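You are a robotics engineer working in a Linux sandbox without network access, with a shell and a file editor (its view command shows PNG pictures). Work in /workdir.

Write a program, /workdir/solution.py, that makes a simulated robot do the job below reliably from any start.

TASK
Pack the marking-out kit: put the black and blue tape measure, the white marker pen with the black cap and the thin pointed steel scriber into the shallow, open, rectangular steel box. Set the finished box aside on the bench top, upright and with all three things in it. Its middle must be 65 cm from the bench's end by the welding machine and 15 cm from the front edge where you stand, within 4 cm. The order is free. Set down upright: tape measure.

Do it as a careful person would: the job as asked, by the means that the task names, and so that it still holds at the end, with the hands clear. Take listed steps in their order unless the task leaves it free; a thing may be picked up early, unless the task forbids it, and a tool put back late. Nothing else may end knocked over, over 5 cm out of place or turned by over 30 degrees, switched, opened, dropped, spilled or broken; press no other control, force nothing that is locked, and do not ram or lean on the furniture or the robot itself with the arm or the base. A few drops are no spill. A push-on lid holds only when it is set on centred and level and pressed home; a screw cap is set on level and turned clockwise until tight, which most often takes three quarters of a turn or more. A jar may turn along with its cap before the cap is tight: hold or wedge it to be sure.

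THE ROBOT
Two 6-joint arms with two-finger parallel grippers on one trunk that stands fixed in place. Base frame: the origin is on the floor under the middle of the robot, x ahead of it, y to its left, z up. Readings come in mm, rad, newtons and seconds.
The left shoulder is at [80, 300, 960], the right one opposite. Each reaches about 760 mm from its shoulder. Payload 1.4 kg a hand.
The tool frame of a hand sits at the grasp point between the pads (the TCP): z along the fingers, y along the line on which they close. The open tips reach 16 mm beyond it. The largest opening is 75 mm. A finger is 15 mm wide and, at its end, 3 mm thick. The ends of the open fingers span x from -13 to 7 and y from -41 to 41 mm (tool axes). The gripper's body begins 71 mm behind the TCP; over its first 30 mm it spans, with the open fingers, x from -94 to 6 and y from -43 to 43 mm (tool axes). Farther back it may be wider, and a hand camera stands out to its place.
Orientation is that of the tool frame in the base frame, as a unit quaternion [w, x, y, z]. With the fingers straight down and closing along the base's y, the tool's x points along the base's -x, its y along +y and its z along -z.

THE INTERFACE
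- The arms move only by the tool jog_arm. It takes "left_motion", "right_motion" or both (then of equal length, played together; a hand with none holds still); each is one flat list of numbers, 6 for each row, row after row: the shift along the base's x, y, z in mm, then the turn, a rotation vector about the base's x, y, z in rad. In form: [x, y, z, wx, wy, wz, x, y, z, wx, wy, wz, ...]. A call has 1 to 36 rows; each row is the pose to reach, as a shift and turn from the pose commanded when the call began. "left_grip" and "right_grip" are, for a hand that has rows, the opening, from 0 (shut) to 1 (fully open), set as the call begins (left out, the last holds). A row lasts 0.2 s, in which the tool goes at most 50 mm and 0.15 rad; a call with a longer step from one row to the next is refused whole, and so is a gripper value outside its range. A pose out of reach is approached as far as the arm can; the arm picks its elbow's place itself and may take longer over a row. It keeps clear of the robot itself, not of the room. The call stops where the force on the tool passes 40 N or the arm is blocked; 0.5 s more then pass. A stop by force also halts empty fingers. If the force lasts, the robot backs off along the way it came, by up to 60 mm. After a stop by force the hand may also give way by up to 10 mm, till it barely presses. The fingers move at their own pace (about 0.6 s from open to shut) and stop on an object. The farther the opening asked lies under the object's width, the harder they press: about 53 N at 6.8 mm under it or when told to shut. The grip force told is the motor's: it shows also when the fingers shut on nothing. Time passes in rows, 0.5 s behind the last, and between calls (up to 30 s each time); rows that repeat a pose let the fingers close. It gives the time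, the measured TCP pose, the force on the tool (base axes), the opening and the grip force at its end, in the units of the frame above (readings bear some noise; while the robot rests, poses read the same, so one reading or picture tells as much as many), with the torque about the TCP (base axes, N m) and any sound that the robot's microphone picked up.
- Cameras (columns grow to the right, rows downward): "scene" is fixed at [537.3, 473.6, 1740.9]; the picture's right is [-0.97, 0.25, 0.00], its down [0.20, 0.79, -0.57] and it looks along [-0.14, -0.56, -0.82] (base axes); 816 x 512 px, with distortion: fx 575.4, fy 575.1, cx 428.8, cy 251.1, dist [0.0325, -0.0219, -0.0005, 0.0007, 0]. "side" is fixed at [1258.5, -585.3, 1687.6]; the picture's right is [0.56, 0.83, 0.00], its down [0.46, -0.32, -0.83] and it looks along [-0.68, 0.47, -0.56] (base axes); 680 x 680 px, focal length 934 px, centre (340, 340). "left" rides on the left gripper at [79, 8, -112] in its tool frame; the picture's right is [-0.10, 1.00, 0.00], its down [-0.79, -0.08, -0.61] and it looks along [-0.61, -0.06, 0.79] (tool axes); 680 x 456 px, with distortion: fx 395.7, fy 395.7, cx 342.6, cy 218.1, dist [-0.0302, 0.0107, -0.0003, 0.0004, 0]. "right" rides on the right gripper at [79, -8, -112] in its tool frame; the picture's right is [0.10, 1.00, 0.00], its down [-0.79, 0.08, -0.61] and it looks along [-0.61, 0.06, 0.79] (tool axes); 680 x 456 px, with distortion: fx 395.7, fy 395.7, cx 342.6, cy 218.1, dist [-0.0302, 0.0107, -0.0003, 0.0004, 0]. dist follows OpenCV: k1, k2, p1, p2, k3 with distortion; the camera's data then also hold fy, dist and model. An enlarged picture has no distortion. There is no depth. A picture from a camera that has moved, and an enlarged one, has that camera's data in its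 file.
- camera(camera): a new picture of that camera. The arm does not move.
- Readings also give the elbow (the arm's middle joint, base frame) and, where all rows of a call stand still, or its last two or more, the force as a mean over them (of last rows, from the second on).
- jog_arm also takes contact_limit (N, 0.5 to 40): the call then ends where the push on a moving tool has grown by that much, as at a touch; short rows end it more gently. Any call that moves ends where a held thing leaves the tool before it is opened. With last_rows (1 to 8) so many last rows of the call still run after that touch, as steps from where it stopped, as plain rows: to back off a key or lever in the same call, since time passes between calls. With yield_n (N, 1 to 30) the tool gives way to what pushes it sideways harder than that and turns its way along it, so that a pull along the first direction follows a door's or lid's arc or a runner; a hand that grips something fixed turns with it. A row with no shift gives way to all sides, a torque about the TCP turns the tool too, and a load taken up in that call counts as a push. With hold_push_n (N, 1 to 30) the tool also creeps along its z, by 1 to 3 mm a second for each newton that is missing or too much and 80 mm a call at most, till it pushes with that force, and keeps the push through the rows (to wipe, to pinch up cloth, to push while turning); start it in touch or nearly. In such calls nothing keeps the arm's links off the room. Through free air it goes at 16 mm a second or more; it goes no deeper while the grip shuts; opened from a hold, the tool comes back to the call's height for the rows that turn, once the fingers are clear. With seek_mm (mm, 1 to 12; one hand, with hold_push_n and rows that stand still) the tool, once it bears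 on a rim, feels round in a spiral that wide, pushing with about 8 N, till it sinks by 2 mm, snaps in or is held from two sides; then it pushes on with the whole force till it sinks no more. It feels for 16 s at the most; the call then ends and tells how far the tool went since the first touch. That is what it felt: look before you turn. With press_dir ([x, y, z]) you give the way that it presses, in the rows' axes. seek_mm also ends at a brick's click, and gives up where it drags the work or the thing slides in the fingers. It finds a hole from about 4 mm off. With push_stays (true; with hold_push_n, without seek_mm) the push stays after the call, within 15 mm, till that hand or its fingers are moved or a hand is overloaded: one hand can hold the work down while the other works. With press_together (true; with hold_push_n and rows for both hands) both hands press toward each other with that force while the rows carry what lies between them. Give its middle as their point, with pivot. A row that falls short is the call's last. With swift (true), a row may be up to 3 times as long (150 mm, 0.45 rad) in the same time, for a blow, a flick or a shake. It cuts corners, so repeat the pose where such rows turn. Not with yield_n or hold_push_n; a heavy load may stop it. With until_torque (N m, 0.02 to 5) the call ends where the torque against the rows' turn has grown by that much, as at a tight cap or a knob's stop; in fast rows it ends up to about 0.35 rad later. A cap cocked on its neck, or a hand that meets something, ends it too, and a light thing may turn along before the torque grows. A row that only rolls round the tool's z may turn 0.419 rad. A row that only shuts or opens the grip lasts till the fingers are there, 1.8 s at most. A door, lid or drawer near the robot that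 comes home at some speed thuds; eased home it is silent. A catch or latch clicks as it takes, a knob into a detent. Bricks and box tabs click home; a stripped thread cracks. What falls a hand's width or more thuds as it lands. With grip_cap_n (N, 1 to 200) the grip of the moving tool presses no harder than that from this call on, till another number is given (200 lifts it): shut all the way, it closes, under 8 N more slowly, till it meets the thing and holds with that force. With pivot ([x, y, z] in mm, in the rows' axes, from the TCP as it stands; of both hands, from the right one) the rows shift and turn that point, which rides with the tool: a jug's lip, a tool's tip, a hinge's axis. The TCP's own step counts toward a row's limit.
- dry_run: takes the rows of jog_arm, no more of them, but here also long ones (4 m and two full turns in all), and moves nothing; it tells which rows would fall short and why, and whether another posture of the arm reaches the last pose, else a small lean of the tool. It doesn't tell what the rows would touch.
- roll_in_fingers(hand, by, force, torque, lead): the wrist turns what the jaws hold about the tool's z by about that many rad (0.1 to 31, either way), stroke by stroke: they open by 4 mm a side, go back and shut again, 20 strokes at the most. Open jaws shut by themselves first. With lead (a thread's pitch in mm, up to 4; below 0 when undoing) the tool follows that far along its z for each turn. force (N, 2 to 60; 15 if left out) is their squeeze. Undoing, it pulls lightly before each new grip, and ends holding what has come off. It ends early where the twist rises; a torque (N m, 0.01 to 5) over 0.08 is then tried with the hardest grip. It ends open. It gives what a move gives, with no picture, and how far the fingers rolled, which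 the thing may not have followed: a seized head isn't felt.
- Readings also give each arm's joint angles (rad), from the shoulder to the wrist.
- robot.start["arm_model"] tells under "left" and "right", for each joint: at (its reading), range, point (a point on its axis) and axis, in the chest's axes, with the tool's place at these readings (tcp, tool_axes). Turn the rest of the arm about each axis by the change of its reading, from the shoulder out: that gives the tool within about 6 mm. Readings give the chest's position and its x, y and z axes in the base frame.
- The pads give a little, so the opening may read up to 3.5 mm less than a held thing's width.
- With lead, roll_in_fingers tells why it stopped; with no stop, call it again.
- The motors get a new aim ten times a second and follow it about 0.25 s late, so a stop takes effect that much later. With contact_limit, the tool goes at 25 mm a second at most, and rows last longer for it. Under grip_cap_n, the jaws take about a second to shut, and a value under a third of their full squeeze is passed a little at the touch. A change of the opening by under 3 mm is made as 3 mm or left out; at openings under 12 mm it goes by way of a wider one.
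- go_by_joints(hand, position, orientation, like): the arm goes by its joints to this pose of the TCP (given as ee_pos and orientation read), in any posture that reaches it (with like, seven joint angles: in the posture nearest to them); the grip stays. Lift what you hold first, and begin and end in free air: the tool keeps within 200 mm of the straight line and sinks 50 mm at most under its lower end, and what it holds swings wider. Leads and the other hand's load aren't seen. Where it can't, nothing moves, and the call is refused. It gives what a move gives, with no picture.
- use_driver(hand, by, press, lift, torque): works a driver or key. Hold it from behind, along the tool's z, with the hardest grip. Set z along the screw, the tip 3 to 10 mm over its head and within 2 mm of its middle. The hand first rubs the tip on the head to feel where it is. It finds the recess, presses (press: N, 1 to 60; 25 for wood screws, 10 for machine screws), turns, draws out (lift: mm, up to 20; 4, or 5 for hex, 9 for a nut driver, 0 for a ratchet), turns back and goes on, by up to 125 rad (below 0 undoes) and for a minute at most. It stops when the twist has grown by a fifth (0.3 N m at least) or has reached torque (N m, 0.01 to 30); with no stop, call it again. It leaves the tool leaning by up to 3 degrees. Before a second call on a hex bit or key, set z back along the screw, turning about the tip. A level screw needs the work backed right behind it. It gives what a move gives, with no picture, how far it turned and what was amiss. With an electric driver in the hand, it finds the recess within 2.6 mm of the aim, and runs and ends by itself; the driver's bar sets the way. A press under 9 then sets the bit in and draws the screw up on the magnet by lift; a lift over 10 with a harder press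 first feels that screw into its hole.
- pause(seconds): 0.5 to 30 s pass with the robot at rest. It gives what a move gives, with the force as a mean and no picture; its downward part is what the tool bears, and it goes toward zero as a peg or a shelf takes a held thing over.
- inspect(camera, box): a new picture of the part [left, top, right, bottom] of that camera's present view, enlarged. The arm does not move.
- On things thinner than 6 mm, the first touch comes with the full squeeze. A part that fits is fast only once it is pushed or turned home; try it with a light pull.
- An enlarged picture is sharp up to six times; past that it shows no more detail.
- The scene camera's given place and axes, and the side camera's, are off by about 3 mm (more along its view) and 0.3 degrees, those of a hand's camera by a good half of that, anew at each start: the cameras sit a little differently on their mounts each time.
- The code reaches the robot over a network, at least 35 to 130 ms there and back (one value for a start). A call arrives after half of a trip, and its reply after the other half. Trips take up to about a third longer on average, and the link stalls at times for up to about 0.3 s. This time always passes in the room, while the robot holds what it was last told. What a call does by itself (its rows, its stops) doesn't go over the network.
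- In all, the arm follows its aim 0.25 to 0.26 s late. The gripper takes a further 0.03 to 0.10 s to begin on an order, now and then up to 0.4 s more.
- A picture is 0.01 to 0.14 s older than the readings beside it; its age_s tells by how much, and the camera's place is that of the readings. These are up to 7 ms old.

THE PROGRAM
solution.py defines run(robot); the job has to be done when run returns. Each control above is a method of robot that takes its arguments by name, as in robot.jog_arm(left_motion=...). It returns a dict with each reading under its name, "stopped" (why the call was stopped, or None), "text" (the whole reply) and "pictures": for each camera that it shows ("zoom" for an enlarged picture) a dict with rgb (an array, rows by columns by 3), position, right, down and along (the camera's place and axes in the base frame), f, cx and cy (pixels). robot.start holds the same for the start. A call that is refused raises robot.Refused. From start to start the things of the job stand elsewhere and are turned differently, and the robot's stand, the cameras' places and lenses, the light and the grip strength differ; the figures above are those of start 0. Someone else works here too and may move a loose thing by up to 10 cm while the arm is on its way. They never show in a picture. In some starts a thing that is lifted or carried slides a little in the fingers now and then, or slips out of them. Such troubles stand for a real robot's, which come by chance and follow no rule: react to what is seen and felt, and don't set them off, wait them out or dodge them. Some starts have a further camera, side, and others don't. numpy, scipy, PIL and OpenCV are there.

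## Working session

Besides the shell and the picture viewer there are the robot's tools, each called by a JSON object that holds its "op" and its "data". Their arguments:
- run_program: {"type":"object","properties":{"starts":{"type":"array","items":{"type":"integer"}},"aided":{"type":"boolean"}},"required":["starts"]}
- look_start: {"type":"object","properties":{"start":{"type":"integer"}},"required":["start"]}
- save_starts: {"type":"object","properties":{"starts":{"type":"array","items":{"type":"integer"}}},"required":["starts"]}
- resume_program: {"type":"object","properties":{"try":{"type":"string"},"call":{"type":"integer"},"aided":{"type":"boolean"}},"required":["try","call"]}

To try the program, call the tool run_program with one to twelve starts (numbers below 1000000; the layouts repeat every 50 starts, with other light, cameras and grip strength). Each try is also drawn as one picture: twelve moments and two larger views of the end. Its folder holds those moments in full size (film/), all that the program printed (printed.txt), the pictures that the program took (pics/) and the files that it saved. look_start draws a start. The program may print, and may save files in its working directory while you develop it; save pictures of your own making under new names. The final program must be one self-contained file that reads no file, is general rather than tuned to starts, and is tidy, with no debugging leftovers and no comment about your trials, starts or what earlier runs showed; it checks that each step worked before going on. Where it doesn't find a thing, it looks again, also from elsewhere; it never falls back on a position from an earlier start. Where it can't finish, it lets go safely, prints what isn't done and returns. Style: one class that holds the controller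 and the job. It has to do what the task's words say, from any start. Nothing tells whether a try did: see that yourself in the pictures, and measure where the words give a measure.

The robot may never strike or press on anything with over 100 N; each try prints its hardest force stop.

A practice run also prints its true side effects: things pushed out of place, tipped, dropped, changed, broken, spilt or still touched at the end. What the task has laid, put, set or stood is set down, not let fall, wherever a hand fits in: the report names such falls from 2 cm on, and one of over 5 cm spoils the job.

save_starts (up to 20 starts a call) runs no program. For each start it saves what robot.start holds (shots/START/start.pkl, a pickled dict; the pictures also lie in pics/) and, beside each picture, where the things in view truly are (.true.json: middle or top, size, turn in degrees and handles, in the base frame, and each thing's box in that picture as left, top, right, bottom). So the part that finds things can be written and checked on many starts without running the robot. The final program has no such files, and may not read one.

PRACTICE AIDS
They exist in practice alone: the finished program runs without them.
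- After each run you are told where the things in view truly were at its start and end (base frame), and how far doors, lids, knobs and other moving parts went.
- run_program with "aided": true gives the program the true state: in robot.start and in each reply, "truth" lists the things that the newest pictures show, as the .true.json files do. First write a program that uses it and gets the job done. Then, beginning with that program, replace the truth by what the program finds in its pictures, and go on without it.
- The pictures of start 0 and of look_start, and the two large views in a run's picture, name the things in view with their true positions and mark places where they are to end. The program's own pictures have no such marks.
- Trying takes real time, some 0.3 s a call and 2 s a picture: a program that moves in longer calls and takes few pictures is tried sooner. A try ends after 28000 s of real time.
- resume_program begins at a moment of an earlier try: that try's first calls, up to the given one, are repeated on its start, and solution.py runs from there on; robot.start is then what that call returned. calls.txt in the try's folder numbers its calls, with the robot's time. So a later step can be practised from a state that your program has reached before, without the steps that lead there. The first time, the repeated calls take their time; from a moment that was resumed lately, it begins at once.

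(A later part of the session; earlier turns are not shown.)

```bash
cd /workdir; sed -n 300,570p src/5_control.py
```

```text
        return bool(np.abs(x).max() < SIZE["box"][0] / 2 + 6 and np.abs(y).max() < SIZE["box"][1] / 2 + 6)

    def contents(self):
        return [name for name in self.places if self.in_box(name)]

    def loose(self):
        return [name for name in self.places if name != "box" and not self.in_box(name)]

    def survey(self):
        """Raises the hands, charts the bench top and measures its edges. Returns whether both were found."""
        for hand in SIDE:
            point, frame = self.pose(hand)
            self.follow(hand, [*(joints_for(hand, point + rise * UP, frame) for rise in (40, 80, 120) if point[2] + rise < BENCH + 110),
                               self.parked[hand]], 25.0)
        view = self.scene_view()
        score, box = search(view, "box", (560, 0), 520, (280, 840))[0]
        if score > SURE["box"]:
            self.places["box"], view = box, behind_blocks(view, [block_of("box", box)], 10)
        edge = last_edge(view, BENCH_GRID[:, 300:800], 200, 280, 150)
        for y in (0, -250, 250):
            if edge is None:
                edge = last_edge(self.scene_view((480, y), 300), BENCH_GRID[:, 300:800], 200, 280, 100)
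        if edge is None:
            return False
        self.front = edge[0]
        marks, seen = grain(view, BENCH_GRID, self.front)
        for y in (-660, 440, -330, 50):
            closer, trusted = grain(self.scene_view((self.front + 170, y), 210), BENCH_GRID, self.front)
            marks, seen = np.where(trusted > 0, closer, marks), np.maximum(seen, trusted)
        self.chart = marks, seen

        for hand, y in (("left", 330), ("left", 130), ("right", -150), ("right", -380)):
            self.look_at(hand, (self.front + 150, y))
        self.front = recast(self.scene, self.errors, edge)[0]
        first, ends = int((self.front + 10 - BENCH_GRID[0, 0, 0]) / CELL), []
        for y, turned in ((-700, 0.0), (-780, 0.0), (-740, -1.5), (-620, 1.5), (-900, 0.0)):
            view = self.look_at("right", (self.front + 70, y), turned)
            edge = last_edge(view, BENCH_GRID[first:first + 100, :420].transpose(1, 0, 2), 280, 200, 50)
            ends += [] if edge is None else [edge[1]]
            if len(ends) > 1 and np.abs(np.subtract(ends[:-1], ends[-1])).min() < 12:
                break
        if ends:
            self.goal = charted(self.scene, self.errors, np.array([self.front + FROM_FRONT, np.median(ends) + FROM_END, BENCH]))
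        return bool(ends)

    # ------------------------------------------------------------ choosing

    def spots_for(self, name, floor, near, margin):
        """Places for a thing on the bench or in the box; there, with the cost of the room left for later things."""
        box, blocks = self.places["box"], widened(self.obstacles(*forms_of(name)), margin)
        spots = box_spots(name, box, blocks, self.front)
        if floor == BENCH:
            packer = min(SIDE, key=lambda hand: np.min(spots[:, 3] + ease(name, spots, hand), initial=99))
            hand = nearer_hand(near) if name == "fallen tape" else packer
            return bench_spots(name, near, hand, [*blocks, block_of("box", box)], self.front)
        later = [(thing, box_spots(thing, box, blocks, self.front)) for thing in ORDER[ORDER.index(name) + 1:] if not self.in_box(thing)]
        later = [(thing, later_spots(thing, free, nearer_hand(self.places.get(thing, box)))) for thing, free in later if len(free)]
        if later and len(spots):
            spots[:, 3] += crowding(name, spots, later)
        return spots

    def plan(self, name, picks, floor, near, margin=0.0):
        """The cheapest way, with one of each hand's picks, to set a thing down in the box or on the bench, or None."""
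        plans, spots = [], self.spots_for(name, floor, near, margin)
        for hand, options in picks.items():
            if len(options) and len(spots):
                puts = put_options(hand, self.offsets(hand), name, options, spots, floor, self.obstacles(*forms_of(name)))
                plans += [SimpleNamespace(name=name, hand=hand, pick=options[int(put.pick)], put=put, floor=floor,
                                          again={hand: options[[int(put.pick)]]}) for put in puts[:1]]
        return min(plans, key=lambda plan: plan.put.cost, default=None)

    def choose(self, name):
        """The next move for a thing: into the box, or else onto the bench, stood up or where it is easier to take."""
        place, floor = self.places[name], BOX_FLOOR if self.in_box(name) else BENCH
        picks = {hand: pick_options(hand, self.offsets(hand), name, place, floor, self.obstacles(name), self.front) for hand in SIDE}
        if name == "fallen tape":
            best = self.plan("tape", {hand: righting(options) for hand, options in picks.items()}, BENCH, place)
        else:
            best = self.plan(name, picks, BOX_FLOOR, place)
        return best or self.plan(name, picks, BENCH, place)

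    # ------------------------------------------------------------ handling

    def reach_for(self, hand, name, joints, opening):
        """Brings the open hand to just over a grasp, if the thing is still there. Returns the grasp as last seen, or None."""
        self.handled = True
        point, frame = pose_for(hand, joints)
        for back in (70, 35, 0):
            waiting = hoisted(hand, joints_for(hand, point - back * frame[:, 2] * [1, 1, 0], frame), HOVER + (name == "tape") * 15)
            way = np.linspace(waiting, hoisted(hand, joints, 14.0), 6)
            others = self.obstacles(*["fallen tape"] * (name == "fallen tape"))
            if np.isfinite(strain(way)).all() and hand_gaps(hand, *pose_for(hand, way), opening, others).min() > 4:
                break
        self.look_at(hand, point)
        change = self.still_there(hand, name) if self.travel(hand, waiting, opening=WIDEST) else None
        if change is None:
            return None
        lever = point - np.r_[self.places[name][:2], 0]
        across = unit(frame[:, 1] * [1, 1, 0])
        joints = joints_for(hand, point + across * ((change * [1, 1, 0] + change[2] * np.cross(UP, lever)) @ across), frame)
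        if self.grip(hand, opening) and self.settle(hand, [waiting]) and self.settle(hand, [hoisted(hand, joints, 14.0)]):
            return joints
        self.lift(hand, HOVER)
        return None

    def holds(self, hand, width):
        return max(width - 8, 0.5) < self.opening(hand) < width + 5

    def withdraw(self, hand, opening):
        """Opens the hand and lifts it clear."""
        self.grip(hand, opening)
        self.loads[hand] = NO_LOAD
        self.lift(hand, HOVER + 10)

    def take(self, hand, name, pick):
        """Closes the hand on a thing. Returns whether it holds it."""
        joints = self.reach_for(hand, name, pick.joints, pick.opening)
        if joints is None:
            return False
        point, frame = pose_for(hand, joints)
        if name.endswith("tape"):
            reached = self.settle(hand, [joints])
        else:
            reached = self.touch_down(hand) < point[2] + self.leeway
            self.leeway += 3 * (not reached and self.leeway < 18)
        if reached and pick.run_up:
            reached = self.settle(hand, [joints_for(hand, point + pick.run_up * level(self.places[name][2]), frame)], 5.0)
        if reached and self.grip(hand, 0.0) and self.holds(hand, pick.width):
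            return True
        self.withdraw(hand, pick.opening)
        return False

    def set_down(self, plan):
        """Takes the load to its place and lowers it. Returns whether it is borne there, still held, at a fitting height."""
        hand, joints, slide = plan.hand, plan.put.joints, SLIDE[plan.name]
        above = hoisted(hand, joints, HOVER + slide)
        if not (self.travel(hand, above, 25.0, headroom=35 + slide) and self.holds(hand, plan.pick.width)):
            return False
        if plan.floor == BOX_FLOOR and self.still_there(hand, "box") is None:
            return False
        if self.settle(hand, [above], slack=4.0):
            self.settle(hand, [raised(hand, joints, 16 + slide)])
        if not self.holds(hand, plan.pick.width):
            return False
        if self.touch_down(hand) < pose_for(hand, joints)[0][2] + 20 + slide and self.holds(hand, plan.pick.width):
            return True
        self.lift(hand, HOVER - 15)
        return False

    def carry(self, name, plan):
        """Takes a thing and sets it down: as planned, or with more room to spare if the box has moved or something is in the way."""
        hand, width = plan.hand, plan.pick.width
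        if not self.take(hand, name, plan.pick):
            return
        origin, box = self.places.pop(name), self.places["box"]
        self.laid -= set(forms_of(name))
        self.loads[hand] = load_balls(plan.name, plan.put.place, plan.floor, *pose_for(hand, plan.put.joints))
        waiting = hoisted(hand, self.joints(hand), HOVER + SLIDE[plan.name])
        self.settle(hand, [waiting], slack=10.0)
        for margin in (5.0, 10.0, None, None):
            if not self.holds(hand, width):
                break
            if self.set_down(plan):
                self.places[plan.name] = plan.put.place
                self.laid.add(plan.name)
                return self.withdraw(hand, width + PLAY)
            if self.holds(hand, width) and self.travel(hand, waiting, 25.0, headroom=35 + SLIDE[plan.name]):
                seen = self.spot("box", self.scene_view(box, 230), box, 130) or self.spot("box", self.hand_view(hand), box, 130)
                boxed = seen and margin and plan.name in ORDER and self.plan(plan.name, plan.again, BOX_FLOOR, origin, margin)
                plan = boxed or self.plan(plan.name, plan.again, BENCH, origin) or plan
        self.places[plan.name] = np.r_[self.pose(hand)[0][:2], origin[2]]
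        self.let_go(hand)

    def let_go(self, hand):
        """Opens the hand where it is, once whatever it holds is borne."""
        opening = self.opening(hand)
        if opening > 0.5:
            for _ in range(3):
                if self.pose(hand)[0][2] - self.touch_down(hand) < 30:
                    break
        self.withdraw(hand, max(opening + PLAY, 20.0))

    def shift_box(self, target):
        """Pinches a wall of the box and takes it toward the target, just off the bench top. Returns whether there was a way to try."""
        inside, outside = ([block_of(name, self.places[name]) for name in names] for names in (self.contents(), self.loose()))
        plans = [(option, hand) for hand in SIDE
                 for option in shift_options(hand, self.offsets(hand), self.places["box"], target, inside, outside, self.front)[:1]]
        if not plans:
            return False
        plan, hand = min(plans, key=lambda plan: plan[0].cost)
        joints = self.reach_for(hand, "box", plan.joints, plan.opening)
        if joints is not None:
            if self.settle(hand, [joints]) and self.grip(hand, 0.0) and self.opening(hand) < WALL + 5:
                if self.follow(hand, hoisted(hand, np.vstack([joints, plan.route]), 6.0), 8.0):
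                    self.settle(hand, plan.route[-1:], 6.0)
                    self.note("box", plan.place)
            self.withdraw(hand, plan.opening)
        return True

    def make_room(self, name):
        """Shifts the box away from a thing that lies close beside it. Returns whether there was a way to try."""
        box, block = self.places["box"], block_of(name, self.places[name])
        close = name in self.loose() and gaps(outlines("box", box[None]), 0.0, [block])[0] < 50
        return close and self.shift_box(away_from(block, box, self.front))

    # ------------------------------------------------------------ the job

    def pack(self, name):
        """Gets a thing into the box; one that fell in is set down anew. Returns whether it was seen there, the tape upright."""
        relays = 0
        for tries_left in range(11, -1, -1):
            if not (self.find("box") and self.find(name)):
                return False
            if not tries_left or self.in_box(name) and name in self.laid:
                break
            for other in set(self.loose()) - set(forms_of(name)):
                self.find(other)
            form = self.form_of(name)
            plan = self.choose(form)
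            relays += plan is not None and plan.floor == BENCH and form == name
            if plan is not None and relays < 3:
                self.carry(form, plan)
            elif not self.make_room(form):
                break
        return self.in_box(name)

    def set_aside(self):
        """Gets the box to its goal. Returns whether it was seen there."""
        for tries_left in range(5, -1, -1):
            if not self.find("box"):
                return False
            goal = recast(self.scene, self.errors, self.goal)[:2]
            off = length(self.places["box"][:2] - goal)
            if off < 0.35 * TOLERANCE or not (tries_left and self.shift_box(goal)):
                return off < TOLERANCE

    def work(self):
        """Goes over the job until a round finds nothing left that it can do."""
        if not (self.survey() and self.find("box")):
            return
        for name in reversed(ORDER):
            self.find(name)
        for _ in range(4):
            self.handled = False
            for name in ORDER:
                self.done[name] = self.pack(name)
            self.done["box"] = self.set_aside()
            if not self.handled:
                break

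    def run(self):
        """Does the job, leaves the hands empty and clear, and tells what isn't done."""
        for step in (self.work, self.clear_away):
            try:
                step()
            except self.robot.Refused as refusal:
                print("A move was refused:", refusal)
        wording = {"box": "the box isn't seen at its place", "tape": "the tape measure isn't seen upright in the box"}
        undone = [wording.get(name, f"the {name} isn't seen in the box") for name, done in self.done.items() if not done]
        print("Not done: " + "; ".join(undone) + "." if undone else "The kit is packed and set aside.")

    def clear_away(self):
        for hand in SIDE:
            if len(self.loads[hand]):
                self.let_go(hand)
        if self.front is not None:
            self.park()


def run(robot):
    KitPacker(robot).run()
```

```bash
cd /workdir; cat src/1_geometry.py src/3_bench.py
```

```text
"""Packs the marking-out kit into the steel box and sets the box aside on the bench.

Lengths are in mm, angles in rad, all in the robot's base frame. A place on the bench is
(x, y, yaw); a pose of a hand is its grasp point and its rotation matrix.
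"""
from types import SimpleNamespace

import cv2
import numpy as np
from scipy.optimize import least_squares
from scipy.spatial.transform import Rotation

# The job and its things.
FROM_END, FROM_FRONT, TOLERANCE = 650.0, 150.0, 40.0
BENCH, BOX_FLOOR, WALL = 900.0, 903.0, 2.5
FREE_DEPTH = 350.0  # farther from the front edge the bench is taken up by the welder's work
ORDER = ("scriber", "marker", "tape")
SIZE = {"box": (240.0, 135.0, 30.0), "tape": (72.0, 32.0, 66.0), "fallen tape": (66.0, 68.0, 32.0),
        "marker": (135.0, 19.0, 18.0), "scriber": (150.0, 10.0, 10.0)}

# The arms: base yaw, shoulder, elbow, wrist pitch, wrist sway and roll.
SIDE = {"left": 1.0, "right": -1.0}
OTHER = {"left": "right", "right": "left"}
UPPER_ARM, FOREARM, KINK, WRIST = 264.0, 252.2, 0.240, 74.0
WRIST_IN_TOOL = np.array([-44.0, 0.0, -166.3])
JOINT_LOW = np.array([-1.9, -0.9, 0.48, -1.536, -1.536, -2.059])
JOINT_HIGH = np.array([1.9, 1.9, 2.9, 1.536, 1.536, 2.059])
WIDEST = 75.0
UP = np.array([0.0, 0.0, 1.0])


# ---------------------------------------------------------------- geometry

def turn(vector):
    return Rotation.from_rotvec(vector).as_matrix()


def length(vectors):
    return np.linalg.norm(vectors, axis=-1)


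def unit(vectors):
    return vectors / length(vectors)[..., None]


def level(yaw):
    """The horizontal unit vector with this heading."""
    return np.stack([np.cos(yaw), np.sin(yaw), np.zeros_like(yaw)], -1)


def wrap(angle, period=2 * np.pi):
    return (angle + period / 2) % period - period / 2


def combos(*axes):
    """Every combination of the given values, one to a row."""
    return np.stack(np.meshgrid(*axes, indexing="ij"), -1).reshape(-1, len(axes)).astype(float)


def placed(places, points):
    """Points given in a thing's own frame, for each of the places: (places, points, 3)."""
    cos, sin = np.cos(places[:, 2:]), np.sin(places[:, 2:])
    x, y, z = points.T
    return np.stack([places[:, :1] + cos * x - sin * y, places[:, 1:2] + sin * x + cos * y, z + 0 * cos], -1)


def within(place, points):
    """The x and y of points in the frame of a place."""
    cos, sin = np.cos(place[2]), np.sin(place[2])
    x, y = points[..., 0] - place[0], points[..., 1] - place[1]
    return cos * x + sin * y, cos * y - sin * x


def forms_of(name):
    """The names of the ways in which a thing may stand or lie."""
    return ("tape", "fallen tape") if name.endswith("tape") else (name,)


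def in_base(balls, point, frame):
    """Balls (x, y, z, radius) of the tool frame, at a pose of the tool."""
    return np.c_[point + balls[:, :3] @ frame.T, balls[:, 3]]


def nearer_hand(place):
    return "left" if place[1] > 0 else "right"


def shoulder_of(hand):
    return np.array([60.0, 300.0 * SIDE[hand], 960.0])


def joints_for(hand, point, frame):
    """Joint angles for tool poses. Out of reach, the elbow comes out straight."""
    wrist = point + frame @ WRIST_IN_TOOL - shoulder_of(hand)
    yaw = np.arctan2(wrist[..., 1], wrist[..., 0])
    out, z = level(yaw), frame[..., 2]
    pitch = np.arctan2((z * out).sum(-1), z[..., 2]) % (2 * np.pi)
    sway = np.arcsin(np.clip((z * np.cross(UP, out)).sum(-1), -1, 1))
    far = length(wrist[..., :2]) - 20.0 - WRIST * np.sin(pitch)
    high = wrist[..., 2] - WRIST * np.cos(pitch)
    bend = np.arccos(np.clip((far ** 2 + high ** 2 - UPPER_ARM ** 2 - FOREARM ** 2) / (2 * UPPER_ARM * FOREARM), -1, 1))
    shoulder = np.arctan2(far, high) - np.arctan2(FOREARM * np.sin(bend), UPPER_ARM + FOREARM * np.cos(bend))
    unrolled = np.cos(pitch)[..., None] * out - np.sin(pitch)[..., None] * UP
    roll = np.arctan2(-(unrolled * frame[..., 1]).sum(-1), (unrolled * frame[..., 0]).sum(-1))
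    return np.stack([yaw, shoulder, bend + KINK, pitch - shoulder - bend - KINK, sway, roll], -1)


def chain_for(hand, joints):
    """The shoulder, elbow, wrist pitch axis and wrist middle, and the tool's frame."""
    shoulder, elbow, wrist, sway, roll = (joints[..., k, None] for k in range(1, 6))
    out, pitch = level(joints[..., 0]), shoulder + elbow + wrist

    def ray(angle):
        return np.sin(angle) * out + np.cos(angle) * UP

    links = [shoulder_of(hand) + 20.0 * out, UPPER_ARM * ray(shoulder),
             FOREARM * ray(shoulder + elbow - KINK), WRIST * ray(pitch)]
    z = np.cos(sway) * ray(pitch) + np.sin(sway) * np.cross(UP, out)
    unrolled = ray(pitch + np.pi / 2)
    x = np.cos(roll) * unrolled + np.sin(roll) * np.cross(z, unrolled)
    return np.cumsum(links, axis=0), np.stack([x, np.cross(z, x), z], -1)


def pose_for(hand, joints):
    chain, frame = chain_for(hand, joints)
    return chain[-1] - frame @ WRIST_IN_TOOL, frame


def aimed(heading, tilt, lean):
    """Tool frames: fingers down, swung toward the heading by tilt, then sideways by lean."""
    angles = np.stack(np.broadcast_arrays(heading, lean, -tilt), -1)
    return Rotation.from_euler("ZXY", angles).as_matrix() * np.array([-1.0, 1.0, -1.0])


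def hand_balls(hand, opening):
    """The fingers, the gripper's body and its camera as balls (x, y, z, radius) in the tool frame."""
    balls = []
    for z in (13.0, 7.0, 0.0, -8.0, -17.0, -27.0, -38.0, -50.0, -63.0):
        thick = np.interp(-z, (-16, 0, 24, 50), (3, 5, 12, 21))
        back = np.interp(-z, (-16, 0, 24, 50, 60), (-7, -14, -32, -60, -94))
        radius = max(3.0, 0.55 * thick)
        for x in np.linspace(back + radius, 7 - radius, int((7 - back) / (radius + 6)) + 1):
            balls += [(x, side * (opening + thick) / 2, z, radius) for side in (1, -1)]
    balls += [(x, y, -78.0, 18.0) for x in (-76, -44, -10) for y in (-30, -10, 10, 30)]
    balls += [(-44.0, 0.0, z, 36.0) for z in (-110, -140, -170)]
    balls += [(x, 8 * SIDE[hand], -124.0, 8.0) for x in (10, 35, 60)]
    return np.array(balls + [(85.0, 8 * SIDE[hand], -120.0, 15.0)])


def arm_balls(hand, joints, opening):
    """The whole arm as balls in the base frame."""
    chain = chain_for(hand, joints)[0]
    links = [(chain[0] - 80 * UP, chain[0]), *zip(chain, chain[1:])]
    motor = chain[3] + 50 * np.cross(chain[3] - chain[2], np.cross(UP, level(joints[0]))) / WRIST
    middles = np.vstack([np.linspace(a, b, 7) for a, b in links] + [motor])
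    return np.vstack([np.c_[middles, np.full(len(middles), 56.0)], in_base(hand_balls(hand, opening), *pose_for(hand, joints))])


# ---------------------------------------------------------------- the bench top

CELL = 2.0
BENCH_GRID = combos(np.arange(200, 900, CELL), np.arange(-1100, 700, CELL), [BENCH]).reshape(350, 900, 3)


# The errors that are estimated: the scene camera's shift and turn, and what each arm's joint readings are off by.
JOINT_ERRORS = {"left": slice(6, 12), "right": slice(12, 18)}
DRIFT = np.diag([0.0] * 6 + [0.002 ** 2] * 12)


def first_doubt(scene):
    """The covariance of the errors before any picture. The joints' errors turn a hand more than they shift its fingertips."""
    postures = combos((-0.4, 0.4), [0.7], [1.1], [1.0], [0], [0])

    def surprise(errors):
        shifts = [pose_for(hand, postures + errors[part])[0] - pose_for(hand, postures)[0] for hand, part in JOINT_ERRORS.items()]
        return np.r_[scene.axes @ errors[:3] / (3, 3, 6), errors[3:6] / 0.005, errors[6:] / 0.04, np.ravel(shifts) / 4]

    slopes = np.array([surprise(1e-4 * nudge) / 1e-4 for nudge in np.eye(18)])
    return np.linalg.inv(slopes @ slopes.T)


def on_bench(eye, ways):
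    return eye + ways * (BENCH - eye[2]) / ways[..., 2:]


def recast(scene, errors, points):
    """Where points of the bench top truly lie that the scene camera, taken as given, puts here."""
    return on_bench(scene.eye + errors[:3], (points - scene.eye) @ turn(errors[3:6]).T)


def charted(scene, errors, points):
    """The reverse of recast."""
    return on_bench(scene.eye, (points - scene.eye - errors[:3]) @ turn(errors[3:6]))


def last_edge(view, patch, rows, plain, least):
    """The last of the first rows of a patch of the bench's plane that is a colour step with a plain stretch behind it."""
    colour = look_up(layer(view, view.colour, 0.8, patch.mean((0, 1))), pixels(view, patch))
    steps = np.ma.masked_invalid(cv2.filter2D(colour[3:] - colour[:-3], -1, np.full((1, 9), 1 / 9)))
    steps = np.ma.concatenate([steps.mean(2, keepdims=True), 2 * (steps - steps.mean(2, keepdims=True))], 2)
    sizes = np.ma.median(np.ma.sqrt((steps ** 2).sum(2)), 1).filled(0) * (steps[..., 0].count(1) * CELL >= least)
    for k in range(rows, 5, -1):
        behind = sizes[k + 7:k + int(plain / CELL)]
        if sizes[k] == sizes[k - 5:k + 6].max() > max(0.045, 2 * behind.max()) and (behind > 0).mean() > 0.3:
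            return patch[k + 1:k + 3].mean((0, 1))
    return None


def grain(view, grid, front):
    """The mottling of the bare bench top on the grid, and where it can be trusted."""
    light = look_up(layer(view, view.light, 0.8, grid.mean((0, 1))), pixels(view, grid))
    steep = (view.eye[2] - BENCH) / length(grid - view.eye) > 0.25
    seen = (np.isfinite(light) & steep & (grid[..., 0] > front + 8)).astype(np.float32)
    light = np.nan_to_num(light)

    def smooth(sigma):
        return cv2.GaussianBlur(light * seen, (0, 0), sigma) / (cv2.GaussianBlur(seen, (0, 0), sigma) + 1e-4)

    outlines = (np.abs(smooth(1) - smooth(3)) * seen > 0.07).astype(np.uint8)
    seen = seen * (1 - cv2.dilate(outlines, np.ones((7, 7), np.uint8)))
    return np.clip(smooth(1) - smooth(4), -0.04, 0.04) * seen, seen


def grain_matches(view, cells, chart, front, reach):
    """Bench points as the view places them, and where the same patches lie on the chart, whose cells truly lie as given."""
    half, shift = 16, int(reach / CELL)
    i, j = ((view.eye[:2] - BENCH_GRID[0, 0, :2]) / CELL).astype(int)
    window = np.s_[max(i - 220, 0):max(i + 260, 64), max(j - 260, 0):max(j + 260, 64)]
    grid, known, trusted = cells[window], np.pad(chart[0][window], shift), chart[1][window]
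    marks, seen = grain(view, grid, front - reach)
    found = []
    for i in range(half, grid.shape[0] - half, 12):
        for j in range(half, grid.shape[1] - half, 12):
            patch = np.s_[i - half:i + half, j - half:j + half]
            if seen[patch].mean() < 0.55 or trusted[patch].mean() < 0.3:
                continue
            around = known[i - half:i + half + 2 * shift, j - half:j + half + 2 * shift]
            fits = cv2.matchTemplate(around, marks[patch], cv2.TM_CCORR_NORMED)
            _, best, _, (x, y) = cv2.minMaxLoc(fits)
            if best > 0.35 and 0 < x < 2 * shift and 0 < y < 2 * shift:
                peak = [k - shift + (a - b) / (2 * (a + b - 2 * best) - 1e-9)
                        for k, a, b in ((y, fits[y - 1, x], fits[y + 1, x]), (x, fits[y, x - 1], fits[y, x + 1]))]
                found.append((grid[i, j], BENCH_GRID[window][i, j] + CELL * np.r_[peak, 0]))
    return np.reshape(found, (-1, 2, 3)).transpose(1, 0, 2)


def agreeing(eye, seen, known):
    """The largest set of matches that one small turn of the camera explains."""
    rays, wanted = unit(seen - eye), unit(known - eye)
    best = np.zeros(len(rays), bool)
    for pair in np.random.default_rng(0).integers(len(rays), size=(200, 2)):
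        if length(rays[pair[0]] - rays[pair[1]]) > 0.15:
            swing = Rotation.align_vectors(wanted[pair], rays[pair])[0]
            fits = length(swing.apply(rays) - wanted) < 0.018
            if swing.magnitude() < 0.2 and fits.sum() > best.sum():
                best = fits
    return best
```

```bash
cd /workdir; cat src/2_vision.py; cat src/dev_log.py
```

```text
# ---------------------------------------------------------------- views

def view_of(picture):
    """A picture without distortion, with what it takes to look up base-frame points in it."""
    lens = np.array([[picture["f"], 0, picture["cx"] - 0.5],
                     [0, picture.get("fy", picture["f"]), picture["cy"] - 0.5], [0, 0, 1]])
    rgb = np.ascontiguousarray(picture["rgb"]).astype(np.float32)
    if picture.get("dist") is not None:
        maps = cv2.initUndistortRectifyMap(lens, np.asarray(picture["dist"], float), None, lens, rgb.shape[1::-1], cv2.CV_32FC1)
        rgb = cv2.remap(rgb, *maps, cv2.INTER_LINEAR, borderMode=cv2.BORDER_REPLICATE)
    colour = np.log(rgb + 8)
    return SimpleNamespace(
        eye=np.array(picture["position"], float), axes=np.array([picture[k] for k in ("right", "down", "along")], float),
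        lens=lens, colour=colour, light=np.log(rgb.mean(2) + 8), blue=colour[..., 2] - colour[..., :2].mean(2),
        hidden=np.pad(np.zeros(np.subtract(rgb.shape[:2], 12), np.uint8), 6, constant_values=1))


def altered(view, **fields):
    return SimpleNamespace(**{**vars(view), **fields})


def pixels(view, points):
    """Where points show in the picture; those behind the camera fall far outside it."""
    seen = (np.asarray(points) - view.eye).astype(np.float32) @ (view.lens @ view.axes).T.astype(np.float32)
    return np.where(seen[..., 2:] > 5, seen[..., :2] / np.maximum(seen[..., 2:], 5), np.float32(-9999))


def behind_balls(view, balls, margin):
    """The view with what these balls cover marked as hidden."""
    hidden = view.hidden.copy()
    depth = (balls[:, :3] - view.eye) @ view.axes[2]
    for spot, radius, away in zip(pixels(view, balls[:, :3]), balls[:, 3] + margin, depth):
        if away > radius + 10 and np.abs(spot).max() < 5000:
            cv2.circle(hidden, (int(spot[0]), int(spot[1])), int(view.lens[0, 0] * radius / away) + 1, 1, -1)
    return altered(view, hidden=hidden)


def behind_blocks(view, blocks, margin):
    """The view with what these blocks (x, y, yaw, half length, half width, top) cover marked as hidden."""
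    hidden = view.hidden.copy()
    for block in blocks:
        long, wide = block[3] + margin, block[4] + margin
        outline = combos(np.linspace(-long, long, 13), np.linspace(-wide, wide, 5), (BENCH, block[5] + margin / 2))
        spots = pixels(view, placed(np.array([block[:3]]), outline)[0])
        spots = spots[np.abs(spots).max(1) < 5000]
        if len(spots) > 2:
            cv2.fillConvexPoly(hidden, cv2.convexHull(spots.astype(np.int32)), 1)
    return altered(view, hidden=hidden)


def painted_over(view, block):
    """The view with the shade of what lies round a block spread over it."""
    seen = (behind_blocks(view, [block], 2).hidden == 0).astype(np.float32)
    sigma = 8 * view.lens[0, 0] * max(-view.axes[2, 2], 0.5) / (view.eye[2] - BENCH)
    spread = cv2.GaussianBlur(view.light * seen, (0, 0), sigma) / (cv2.GaussianBlur(seen, (0, 0), sigma) + 1e-6)
    return altered(view, light=np.where(seen > 0, view.light, spread))


def layer(view, image, blur, near):
    """An image of the view, blurred by so many mm at the given point, NaN where it is hidden."""
    sigma = max(0.5, blur * view.lens[0, 0] / length(near - view.eye))
    image = cv2.GaussianBlur(image, (0, 0), sigma)
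    image[view.hidden > 0] = np.nan
    return image


def look_up(image, spots):
    """The image's values at pixel positions of any shape, NaN outside it."""
    flat = spots.reshape(-1, 2).astype(np.float32)
    rows = np.pad(flat, ((0, -len(flat) % 2048), (0, 0))).reshape(-1, 2048, 2)
    values = cv2.remap(image, rows, None, cv2.INTER_LINEAR, borderValue=(np.nan,) * 4)
    return values.reshape((-1,) + image.shape[2:])[:len(flat)].reshape(spots.shape[:-1] + image.shape[2:])


def mean_seen(values, axis=-1, least=1):
    """The mean of the values that aren't hidden; with fewer than least, the rest count as zero."""
    seen = np.isfinite(values)
    return np.where(seen, values, 0).sum(axis) / np.maximum(seen.sum(axis), least)


def leaning(evidence, scale):
    """Evidence for or against, brought to between -1 and 1."""
    return evidence / (np.abs(evidence) + scale)


def likeness(values, pattern):
    """Correlation of each row with the pattern, lowered where its contrast is weak or it is mostly hidden."""
    pattern = np.where(np.isfinite(values), pattern.astype(np.float32), np.nan)
    values, pattern = values - mean_seen(values)[:, None], pattern - mean_seen(pattern)[:, None]
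    both, spread = mean_seen(values * pattern), mean_seen(pattern ** 2) + 1e-6
    share = np.minimum(1, np.isfinite(values).mean(1) / 0.6)
    return both / np.sqrt(spread * mean_seen(values ** 2) + 1e-9) * np.clip(both / spread / 0.5, 0, 1) * share


# ---------------------------------------------------------------- how well a thing fits at a place

def rod_spots(view, middles, axes, radius, stations, offsets):
    """Pixels on and beside rods: (rods, stations along the axis, offsets across it, 2)."""
    across = unit(np.cross(axes, middles - view.eye))
    facing = np.cross(axes, across)
    ring = offsets[:, None] * across[:, None] + np.sqrt(np.maximum(radius ** 2 - offsets ** 2, 0))[:, None] * facing[:, None]
    spine = middles[:, None] + stations[:, None] * axes[:, None]
    return pixels(view, spine.astype(np.float32)[:, :, None] + ring.astype(np.float32)[:, None])


def marker_fit(view, light, middles, axes):
    """A black plug, a white barrel and a glossy black cap, with sharp steps between them and the same ground all round."""
    stations = np.array([-75.0, -64, -54, -42, -26, -10, 4, 15, 25, 35, 48, 62, 75])
    offsets = np.array([-14.0, -11, -7, -3, 3, 7, 11, 14])
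    shade = np.where((stations < -59) | (stations > 20), -0.9, 0.6) * (np.abs(stations) < 68)
    pattern = shade[:, None] * (np.abs(offsets) < 9)
    values = look_up(light, rod_spots(view, middles, axes, 9.0, stations, offsets))
    body, sides = values[..., 2:6], values[..., [0, 1, 6, 7]]
    barrel = mean_seen(leaning(body[:, 2:8, 1:3].min(2) - sides[:, 2:8].max(2), 0.06), least=3)
    cap = mean_seen(leaning(sides[:, 8:12, [0, 3]].min(2) - body[:, 8:12].min(2), 0.15), least=2)
    steps = mean_seen(mean_seen(leaning(body[:, [2, 7]] - body[:, [1, 8]], 0.2)), least=1)
    return 0.4 * likeness(values.reshape(len(values), -1), pattern.ravel()) + 0.35 * np.minimum(barrel, cap) + 0.35 * steps


def scriber_fit(view, light, middles, axes):
    """The same narrow profile, light or dark, all along the handle and not beyond, and a bright point at its end."""
    stations = np.array([-92.0, -81, 83, 94, -71, -60, -47, -34, -20, -6, 8, 22, 36])
    values = look_up(light, rod_spots(view, middles, axes, 4.5, stations, np.arange(-3, 4) * 3.3))
    ridges = np.clip(values[..., 1:-1] - (values[..., :-2] + values[..., 2:]) / 2, -0.3, 0.3) * np.float32([0.5, 1, 1, 1, 0.5])
    strength = (ridges[:, 4:] * unit(mean_seen(ridges[:, 4:], 1) + 1e-6)[:, None]).sum(-1)
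    usual = mean_seen(strength, least=6)
    uneven = mean_seen(np.abs(strength - usual[:, None]))
    beyond = np.maximum(mean_seen(length(ridges[:, :2])), mean_seen(length(ridges[:, 2:4])))
    lopsided = np.abs(mean_seen(values[:, 4:, 0] - values[:, 4:, -1]))
    handle = usual - uneven - 0.7 * beyond - 0.25 * np.maximum(lopsided - 0.2, 0)

    ends = np.array([-70.0, -62, -54, 27, 35, 45, 54, 62, 70])
    values = look_up(light, rod_spots(view, middles, axes, 1.0, ends, np.array([-15.0, -7, -4.5, -1.3, 1.3, 4.5, 7, 15])))
    bright = np.maximum(values[:, 5:, 3], values[:, 5:, 4]) - np.maximum(values[:, 5:, 2], values[:, 5:, 5])
    shadow = np.maximum(values[..., 0], values[..., 7]) - values[..., 1:7].min(2)
    taper = mean_seen(shadow[:, :5]) - mean_seen(shadow[:, 5:])
    taper *= np.isfinite(shadow[:, 5:]).any(1)
    point = mean_seen(np.clip(bright, -0.3, 0.3), least=2)
    return 0.6 * leaning(handle, 0.07) + 0.2 * leaning(point, 0.05) + 0.2 * leaning(taper, 0.08)


def box_fit(view, light, places):
    """Edges along the four sides of the rim and of the floor."""
    long, wide = SIZE["box"][0] / 2 - 1, SIZE["box"][1] / 2 - 1
    steps = np.linspace(-1, 1, 6)
    sides = [[(t * (long - 14), s * (wide + d)) for t in steps for d in (-3, 0, 3)] for s in (1, -1)]
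    sides += [[(s * (long + d), t * (wide - 14)) for t in steps for d in (-3, 0, 3)] for s in (1, -1)]
    flat = np.reshape(sides, (-1, 2))
    probes = np.vstack([np.c_[flat, np.full(len(flat), z)] for z in (BENCH + SIZE["box"][2], BENCH + 1.5)])
    values = look_up(light, pixels(view, placed(places, probes))).reshape(-1, 2, 4, 6, 3)
    inner, outer = (mean_seen(np.clip(values[..., 1] - values[..., k], -0.3, 0.3)) for k in (0, 2))
    rim = np.abs(inner[:, 0]) + np.abs(outer[:, 0]) + 0.5 * np.minimum(inner[:, 0], outer[:, 0]).clip(0)
    fits = 0.9 * leaning(rim, 0.15) + 0.3 * leaning(np.abs(inner[:, 1] - outer[:, 1]), 0.15)
    seen = np.minimum(1, np.isfinite(values[:, 0]).all(-1).sum(-1) / 2.5)
    cornered = np.minimum(seen[:, :2].max(1), seen[:, 2:].max(1))
    return cornered * (0.6 * (seen * fits).sum(1) / np.maximum(seen.sum(1), 2.6) + 0.4 * (fits + 1 - seen).min(1).clip(0, 0.9))


def tape_fit(view, strange, blue, middles, frames):
    """A D-shaped case, dark or blue within its outline, with a blue disc on its side and a blue button on its rim."""
    def circle(degrees, radius, y):
        angles = np.radians(degrees)
        return np.c_[radius * np.cos(angles), np.full(len(angles), y), radius * np.sin(angles)]

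    toward = np.einsum("nij,ni->nj", frames, unit(view.eye - middles))
    toward, side = np.where(np.arange(3) == 1, np.abs(toward), toward), np.where(np.arange(3) == 1, np.sign(toward), 1)

    def shown(points):
        return pixels(view, middles[:, None] + (points * side[:, None]) @ frames.transpose(0, 2, 1))

    corners = [circle(np.arange(0, 181, 20), 33.5, y) for y in (-15.5, 15.5)] + [circle(np.arange(0, 360, 30), 26, 18.5)]
    corners = shown(np.vstack([*corners, combos((-34.5, 34.5), (-15.5, 15.5), [-32.5])]))
    ways = np.linspace(0, 2 * np.pi, 24, endpoint=False)
    outline = np.take_along_axis(corners, (corners @ level(ways)[:, :2].T).argmax(1)[..., None], 1)
    pieces = np.roll(outline, -1, 1) - outline
    along = outline[:, :, None] + np.array([0.17, 0.5, 0.83])[:, None] * pieces[:, :, None]
    step = (2.2 * view.lens[0, 0] / length(middles - view.eye))[:, None, None, None] * level(ways + np.pi / 24)[:, None, :2]
    jumps = np.clip((look_up(strange, along - step) - look_up(strange, along + step)) / 0.45, -1, 1)
    weights = length(pieces)[..., None] * np.isfinite(jumps)
    edges = np.nansum(jumps * weights, (1, 2)) / np.maximum(weights.sum((1, 2)), 1.8 * length(pieces).sum(1) + 1e-6)

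    disc = mean_seen(look_up(blue, shown(circle([0, 25, 52, 128, 155, 180, 205, 232, 308, 335], 24.0, 18.0))), least=4)
    button = np.nan_to_num(look_up(blue, shown(circle([45, 135], 35.0, 0.0)))).max(1)
    rim = np.vstack([circle([-20, 5, 80, 100, 175, 200], 33.5, y) for y in (-9, 0, 9)])
    rim = np.where(toward @ (rim * [1, 0, 1]).T > 5, look_up(blue, shown(rim)), np.nan)
    face = look_up(blue, shown(np.vstack([circle(np.arange(0, 360, 30), 32.0, 17.5), combos((-30, 30), [16], [-29])])))
    stray = mean_seen(rim, least=4) + mean_seen(face) * np.minimum(1, 2 * toward[:, 1])
    return 0.55 * edges + 0.45 * (np.minimum(1, 1.15 * disc + 0.2 * button) - stray)


def frames_of(name, yaws):
    """The own axes of a thing at these yaws. A fallen tape's yaw points from its round top to its flat foot."""
    return turn(np.multiply.outer(yaws, UP)) @ (np.array([(0, 0, -1.0), (-1, 0, 0), (0, 1, 0)]) if name == "fallen tape" else np.eye(3))


def fitter(view, name, blur, near):
    """The function that scores places of the named thing in this view."""
    near = np.r_[near[:2], BENCH]
    light = layer(view, view.light, blur, near)

    def middles(places):
        return np.c_[places[:, :2], np.full(len(places), (BENCH + BOX_FLOOR + SIZE[name][2]) / 2)]

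    if name == "box":
        return lambda places: box_fit(view, light, places)
    if name in ("tape", "fallen tape"):
        blue = layer(view, view.blue, blur, near)
        blue = np.clip((blue - np.median(view.blue[::8, ::8]) - 0.2) / 0.2, 0, 1)
        strange = 0.8 * blue - light
        return lambda places: tape_fit(view, strange, blue, middles(places), frames_of(name, places[:, 2]))
    fit = marker_fit if name == "marker" else scriber_fit
    return lambda places: fit(view, light, middles(places), level(places[:, 2]))


# Search steps along and across a thing and in its yaw, the blur that goes with them, and the score that is sure.
STEPS = {"box": (6.0, 6.0, 0.07, 1.6), "tape": (5.0, 5.0, 0.17, 1.2), "fallen tape": (5.0, 5.0, 0.3, 1.2),
         "marker": (10.0, 6.0, 0.12, 1.6), "scriber": (16.0, 3.5, 0.06, 1.0)}
SURE = {"box": 0.72, "tape": 0.7, "fallen tape": 0.7, "marker": 0.7, "scriber": 0.7}


def end_to_end(view, place):
    """The scriber's place on the line of a fit: where a handle and a point, each of one profile, explain the most."""
    stations, middle = np.arange(-115.0, 116), np.r_[place[:2], BENCH + 6]
    spots = rod_spots(view, middle[None], level(place[2:]), 4.5, stations, np.arange(-12.0, 13))
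    values = look_up(layer(view, view.light, 0.5, middle), spots)[0]
    ridges = np.nan_to_num(np.clip(values[:, 3:-3] - (values[:, :-6] + values[:, 6:]) / 2, -0.3, 0.3))
    shift, way = combos(np.arange(-40, 41), (1, -1)).T
    own = (stations - shift[:, None]) * way[:, None]
    parts = [(own > low) & (own < high) for low, high in ((-75, 42), (42, 72))]
    best = sum(((part @ ridges) ** 2).sum(1) / part.sum(1) for part in parts).argmax()
    return np.r_[(middle + shift[best] * level(place[2]))[:2], place[2] + np.pi * (way[best] < 0)]


def refined(view, name, place):
    """The score and the place of the best fit close to a place."""
    fit = fitter(view, name, STEPS[name][3] / 2, place)
    for scale in (0.6, 0.4, 0.2, 0.1):
        nudges = combos(*[np.arange(-2, 3)] * 3) * STEPS[name][:3] * scale
        places = placed(place[None], nudges)[0] + [0, 0, place[2]]
        scores = fit(places)
        place = places[scores.argmax()]
    return float(scores.max()), end_to_end(view, place) if name == "scriber" else place


def search(view, name, middle, radius, depths):
    """The best-fitting places on the bench within the radius of the middle, as (score, place), the best first."""
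    along, across, swing, blur = STEPS[name]
    lattice = combos(np.arange(-radius // along, radius // along + 1) * along,
                     np.arange(-radius // across, radius // across + 1) * across, [0.0])
    lattice = lattice[length(lattice) <= radius]
    coarse, found = fitter(view, name, blur, middle), [np.array([[*middle[:2], 0, -9]])]
    for yaw in np.arange(0, np.pi if name in ("box", "tape") else 2 * np.pi, swing):
        places = placed(np.array([[*middle[:2], yaw]]), lattice)[0] + [0, 0, yaw]
        places = places[(places[:, 0] > depths[0]) & (places[:, 0] < depths[1])]
        if len(places):
            found.append(np.c_[places, coarse(places)])
    found, results = np.vstack(found), []
    for _ in range(8):
        place = found[found[:, 3].argmax(), :3]
        found[(length(found[:, :2] - place[:2]) < 3 * along) & (np.abs(wrap(found[:, 2] - place[2])) < 3 * swing), 3] = -9
        results.append(refined(view, name, place))
    return sorted(results, key=lambda result: -result[0])


# ---- development logging
import pickle, time, traceback
NAMES={'steel tray':'box','tape measure':'tape','marker pen':'marker','scriber':'scriber'}
def run(robot):
    LOG=open('log.txt','w'); keep=[]; T={}; depth=[0]; calls=[0]; W={}
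    def say(*a): print('  '*depth[0],*a,file=LOG,flush=True)
    def truth(r):
        for t in r.get('truth') or []:
            if t['name'] in NAMES and 'centre' in t: T[NAMES[t['name']]]=np.r_[t['centre'][:2],np.radians(t['yaw']),t['centre'][2]]
            if 'strip' in t['name']: T['goal']=np.array([t['top'][0]+10,t['top'][1]-80])
    truth(robot.start)
    def f(x):
        if isinstance(x,np.ndarray) and x.dtype.kind=='f' and x.size<7: return str(x.round(2 if abs(x).max()<7 else 1).tolist())
        if isinstance(x,(float,np.floating)): return '%.2f'%x
        if isinstance(x,(str,bool,np.bool_,int,type(None))): return str(x)
        if isinstance(x,tuple) and len(x)<4: return '('+','.join(map(f,x))+')'
        return '.'
    class Spy:
        start=robot.start; Refused=robot.Refused
        def __getattr__(s,k):
            g=getattr(robot,k)
            def h(**a):
                r=g(**a); calls[0]+=1; truth(r)
                if r.get('stopped'): say('STOP',calls[0],r['stopped'])
                if 'sound' in r.get('text','').lower(): say('SOUND',calls[0],[l for l in r['text'].split('\n') if 'sound' in l.lower()])
                return r
            return h
    j=KitPacker(Spy())
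    def wrapm(n):
        g=getattr(j,n)
        def h(*a,**k):
            if n=='hand_view': W['hand']=a[0]
            if n=='set_down': W['want']=pose_for(a[0].hand,a[0].put.joints)[0]
            if n in ('carry','pack','shift_box','reach_for','survey','still_there','find','set_aside','let_go'): say('>',n,*map(f,a),'call',calls[0]); depth[0]+=1; r=g(*a,**k); depth[0]-=1
            else: r=g(*a,**k)
            ex=''
            if n in('hand_view','scene_view'):
                keep.append((n,{x:(cv2.imencode('.png',np.clip(np.exp(y)-7.5,0,255).astype(np.uint8))[1] if x=='colour' else cv2.imencode('.png',y)[1] if x=='hidden' else y) for x,y in vars(r).items() if x not in('light','blue')},{x:y.copy() for x,y in T.items()},{x:y.copy() for x,y in j.places.items()},j.front)); ex='view %d call %d'%(len(keep)-1,calls[0])
            if n=='calibrate': ex=str(np.degrees(j.offsets(W['hand'])).round(1).tolist())+' scene %s'%np.r_[j.errors[:3],np.degrees(j.errors[3:6])].round(1).tolist(); a=(W['hand'],)
            if n=='candidates': ex=' '.join('%.2f%s'%(x[0],'f'*(x[1][0]=='f')) for x in r[:3])+(' rival %.2f'%max(x[0] for x in r if x[1]!=r[0][1]) if 'tape' in a[0] else '')+' '+f(r[0][2])+(' err '+f(np.r_[r[0][2][:2]-T[k0][:2],np.degrees(wrap(r[0][2][2]-T[k0][2],np.pi))].round())+' z%.0f'%T[k0][3] if (k0:=a[0].split()[-1]) in T else '')
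            if n=='plan' and r: ex='cost %.1f %s pick %.1f tilt %d ahead %d open %d put %s'%(r.put.cost,r.hand,r.pick.cost,np.degrees(r.pick.tilt),r.pick.ahead,r.pick.opening,f(r.put.place))
            if n=='touch_down' and 'want' in W: r_=j.pose(a[0])[0]-W['want']; say('touch',f(r_),'F',f(np.array(j.readings[a[0]+'_ft_force']))); return r
            if n=='reach_for' and r is not None: W['want']=pose_for(a[0],r)[0]
            if n=='settle': ex='miss '+f(j.pose(a[0])[0]-pose_for(a[0],a[1][-1])[0])
            if n in('touch_down','grip'): ex='F '+f(np.array(j.readings[a[0]+'_ft_force']))+' open %.1f call %d'%(j.opening(a[0]),calls[0])
            if n=='survey': ex='front %s goal %s true %s'%(f(j.front),f(recast(j.scene,j.errors,j.goal)[:2]),f(T.get('goal')))
            say(n,*[f(x) for x in a if f(x)!='.' and not(isinstance(x,np.ndarray) and x.size==6)],'->',f(r),ex)
            return r
        setattr(j,n,h)
    for n in 'carry pack shift_box reach_for survey still_there find hand_view scene_view calibrate candidates plan settle touch_down grip set_aside let_go set_down'.split():
        if hasattr(j,n): wrapm(n)
    global refined
    r0=refined
    def refined(fit,name,place):
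        r=r0(fit,name,place)
        if traceback.extract_stack()[-2].name!='search': say('refined',name,'%.2f'%r[0],f((r[1]-place)*[1,1,57.3]))
        return r
    try: j.run(); say('END',j.done,'calls',calls[0])
    except Exception: say(traceback.format_exc()); print(traceback.format_exc()[-600:])
    pickle.dump(keep,open('views.pkl','wb'))
```

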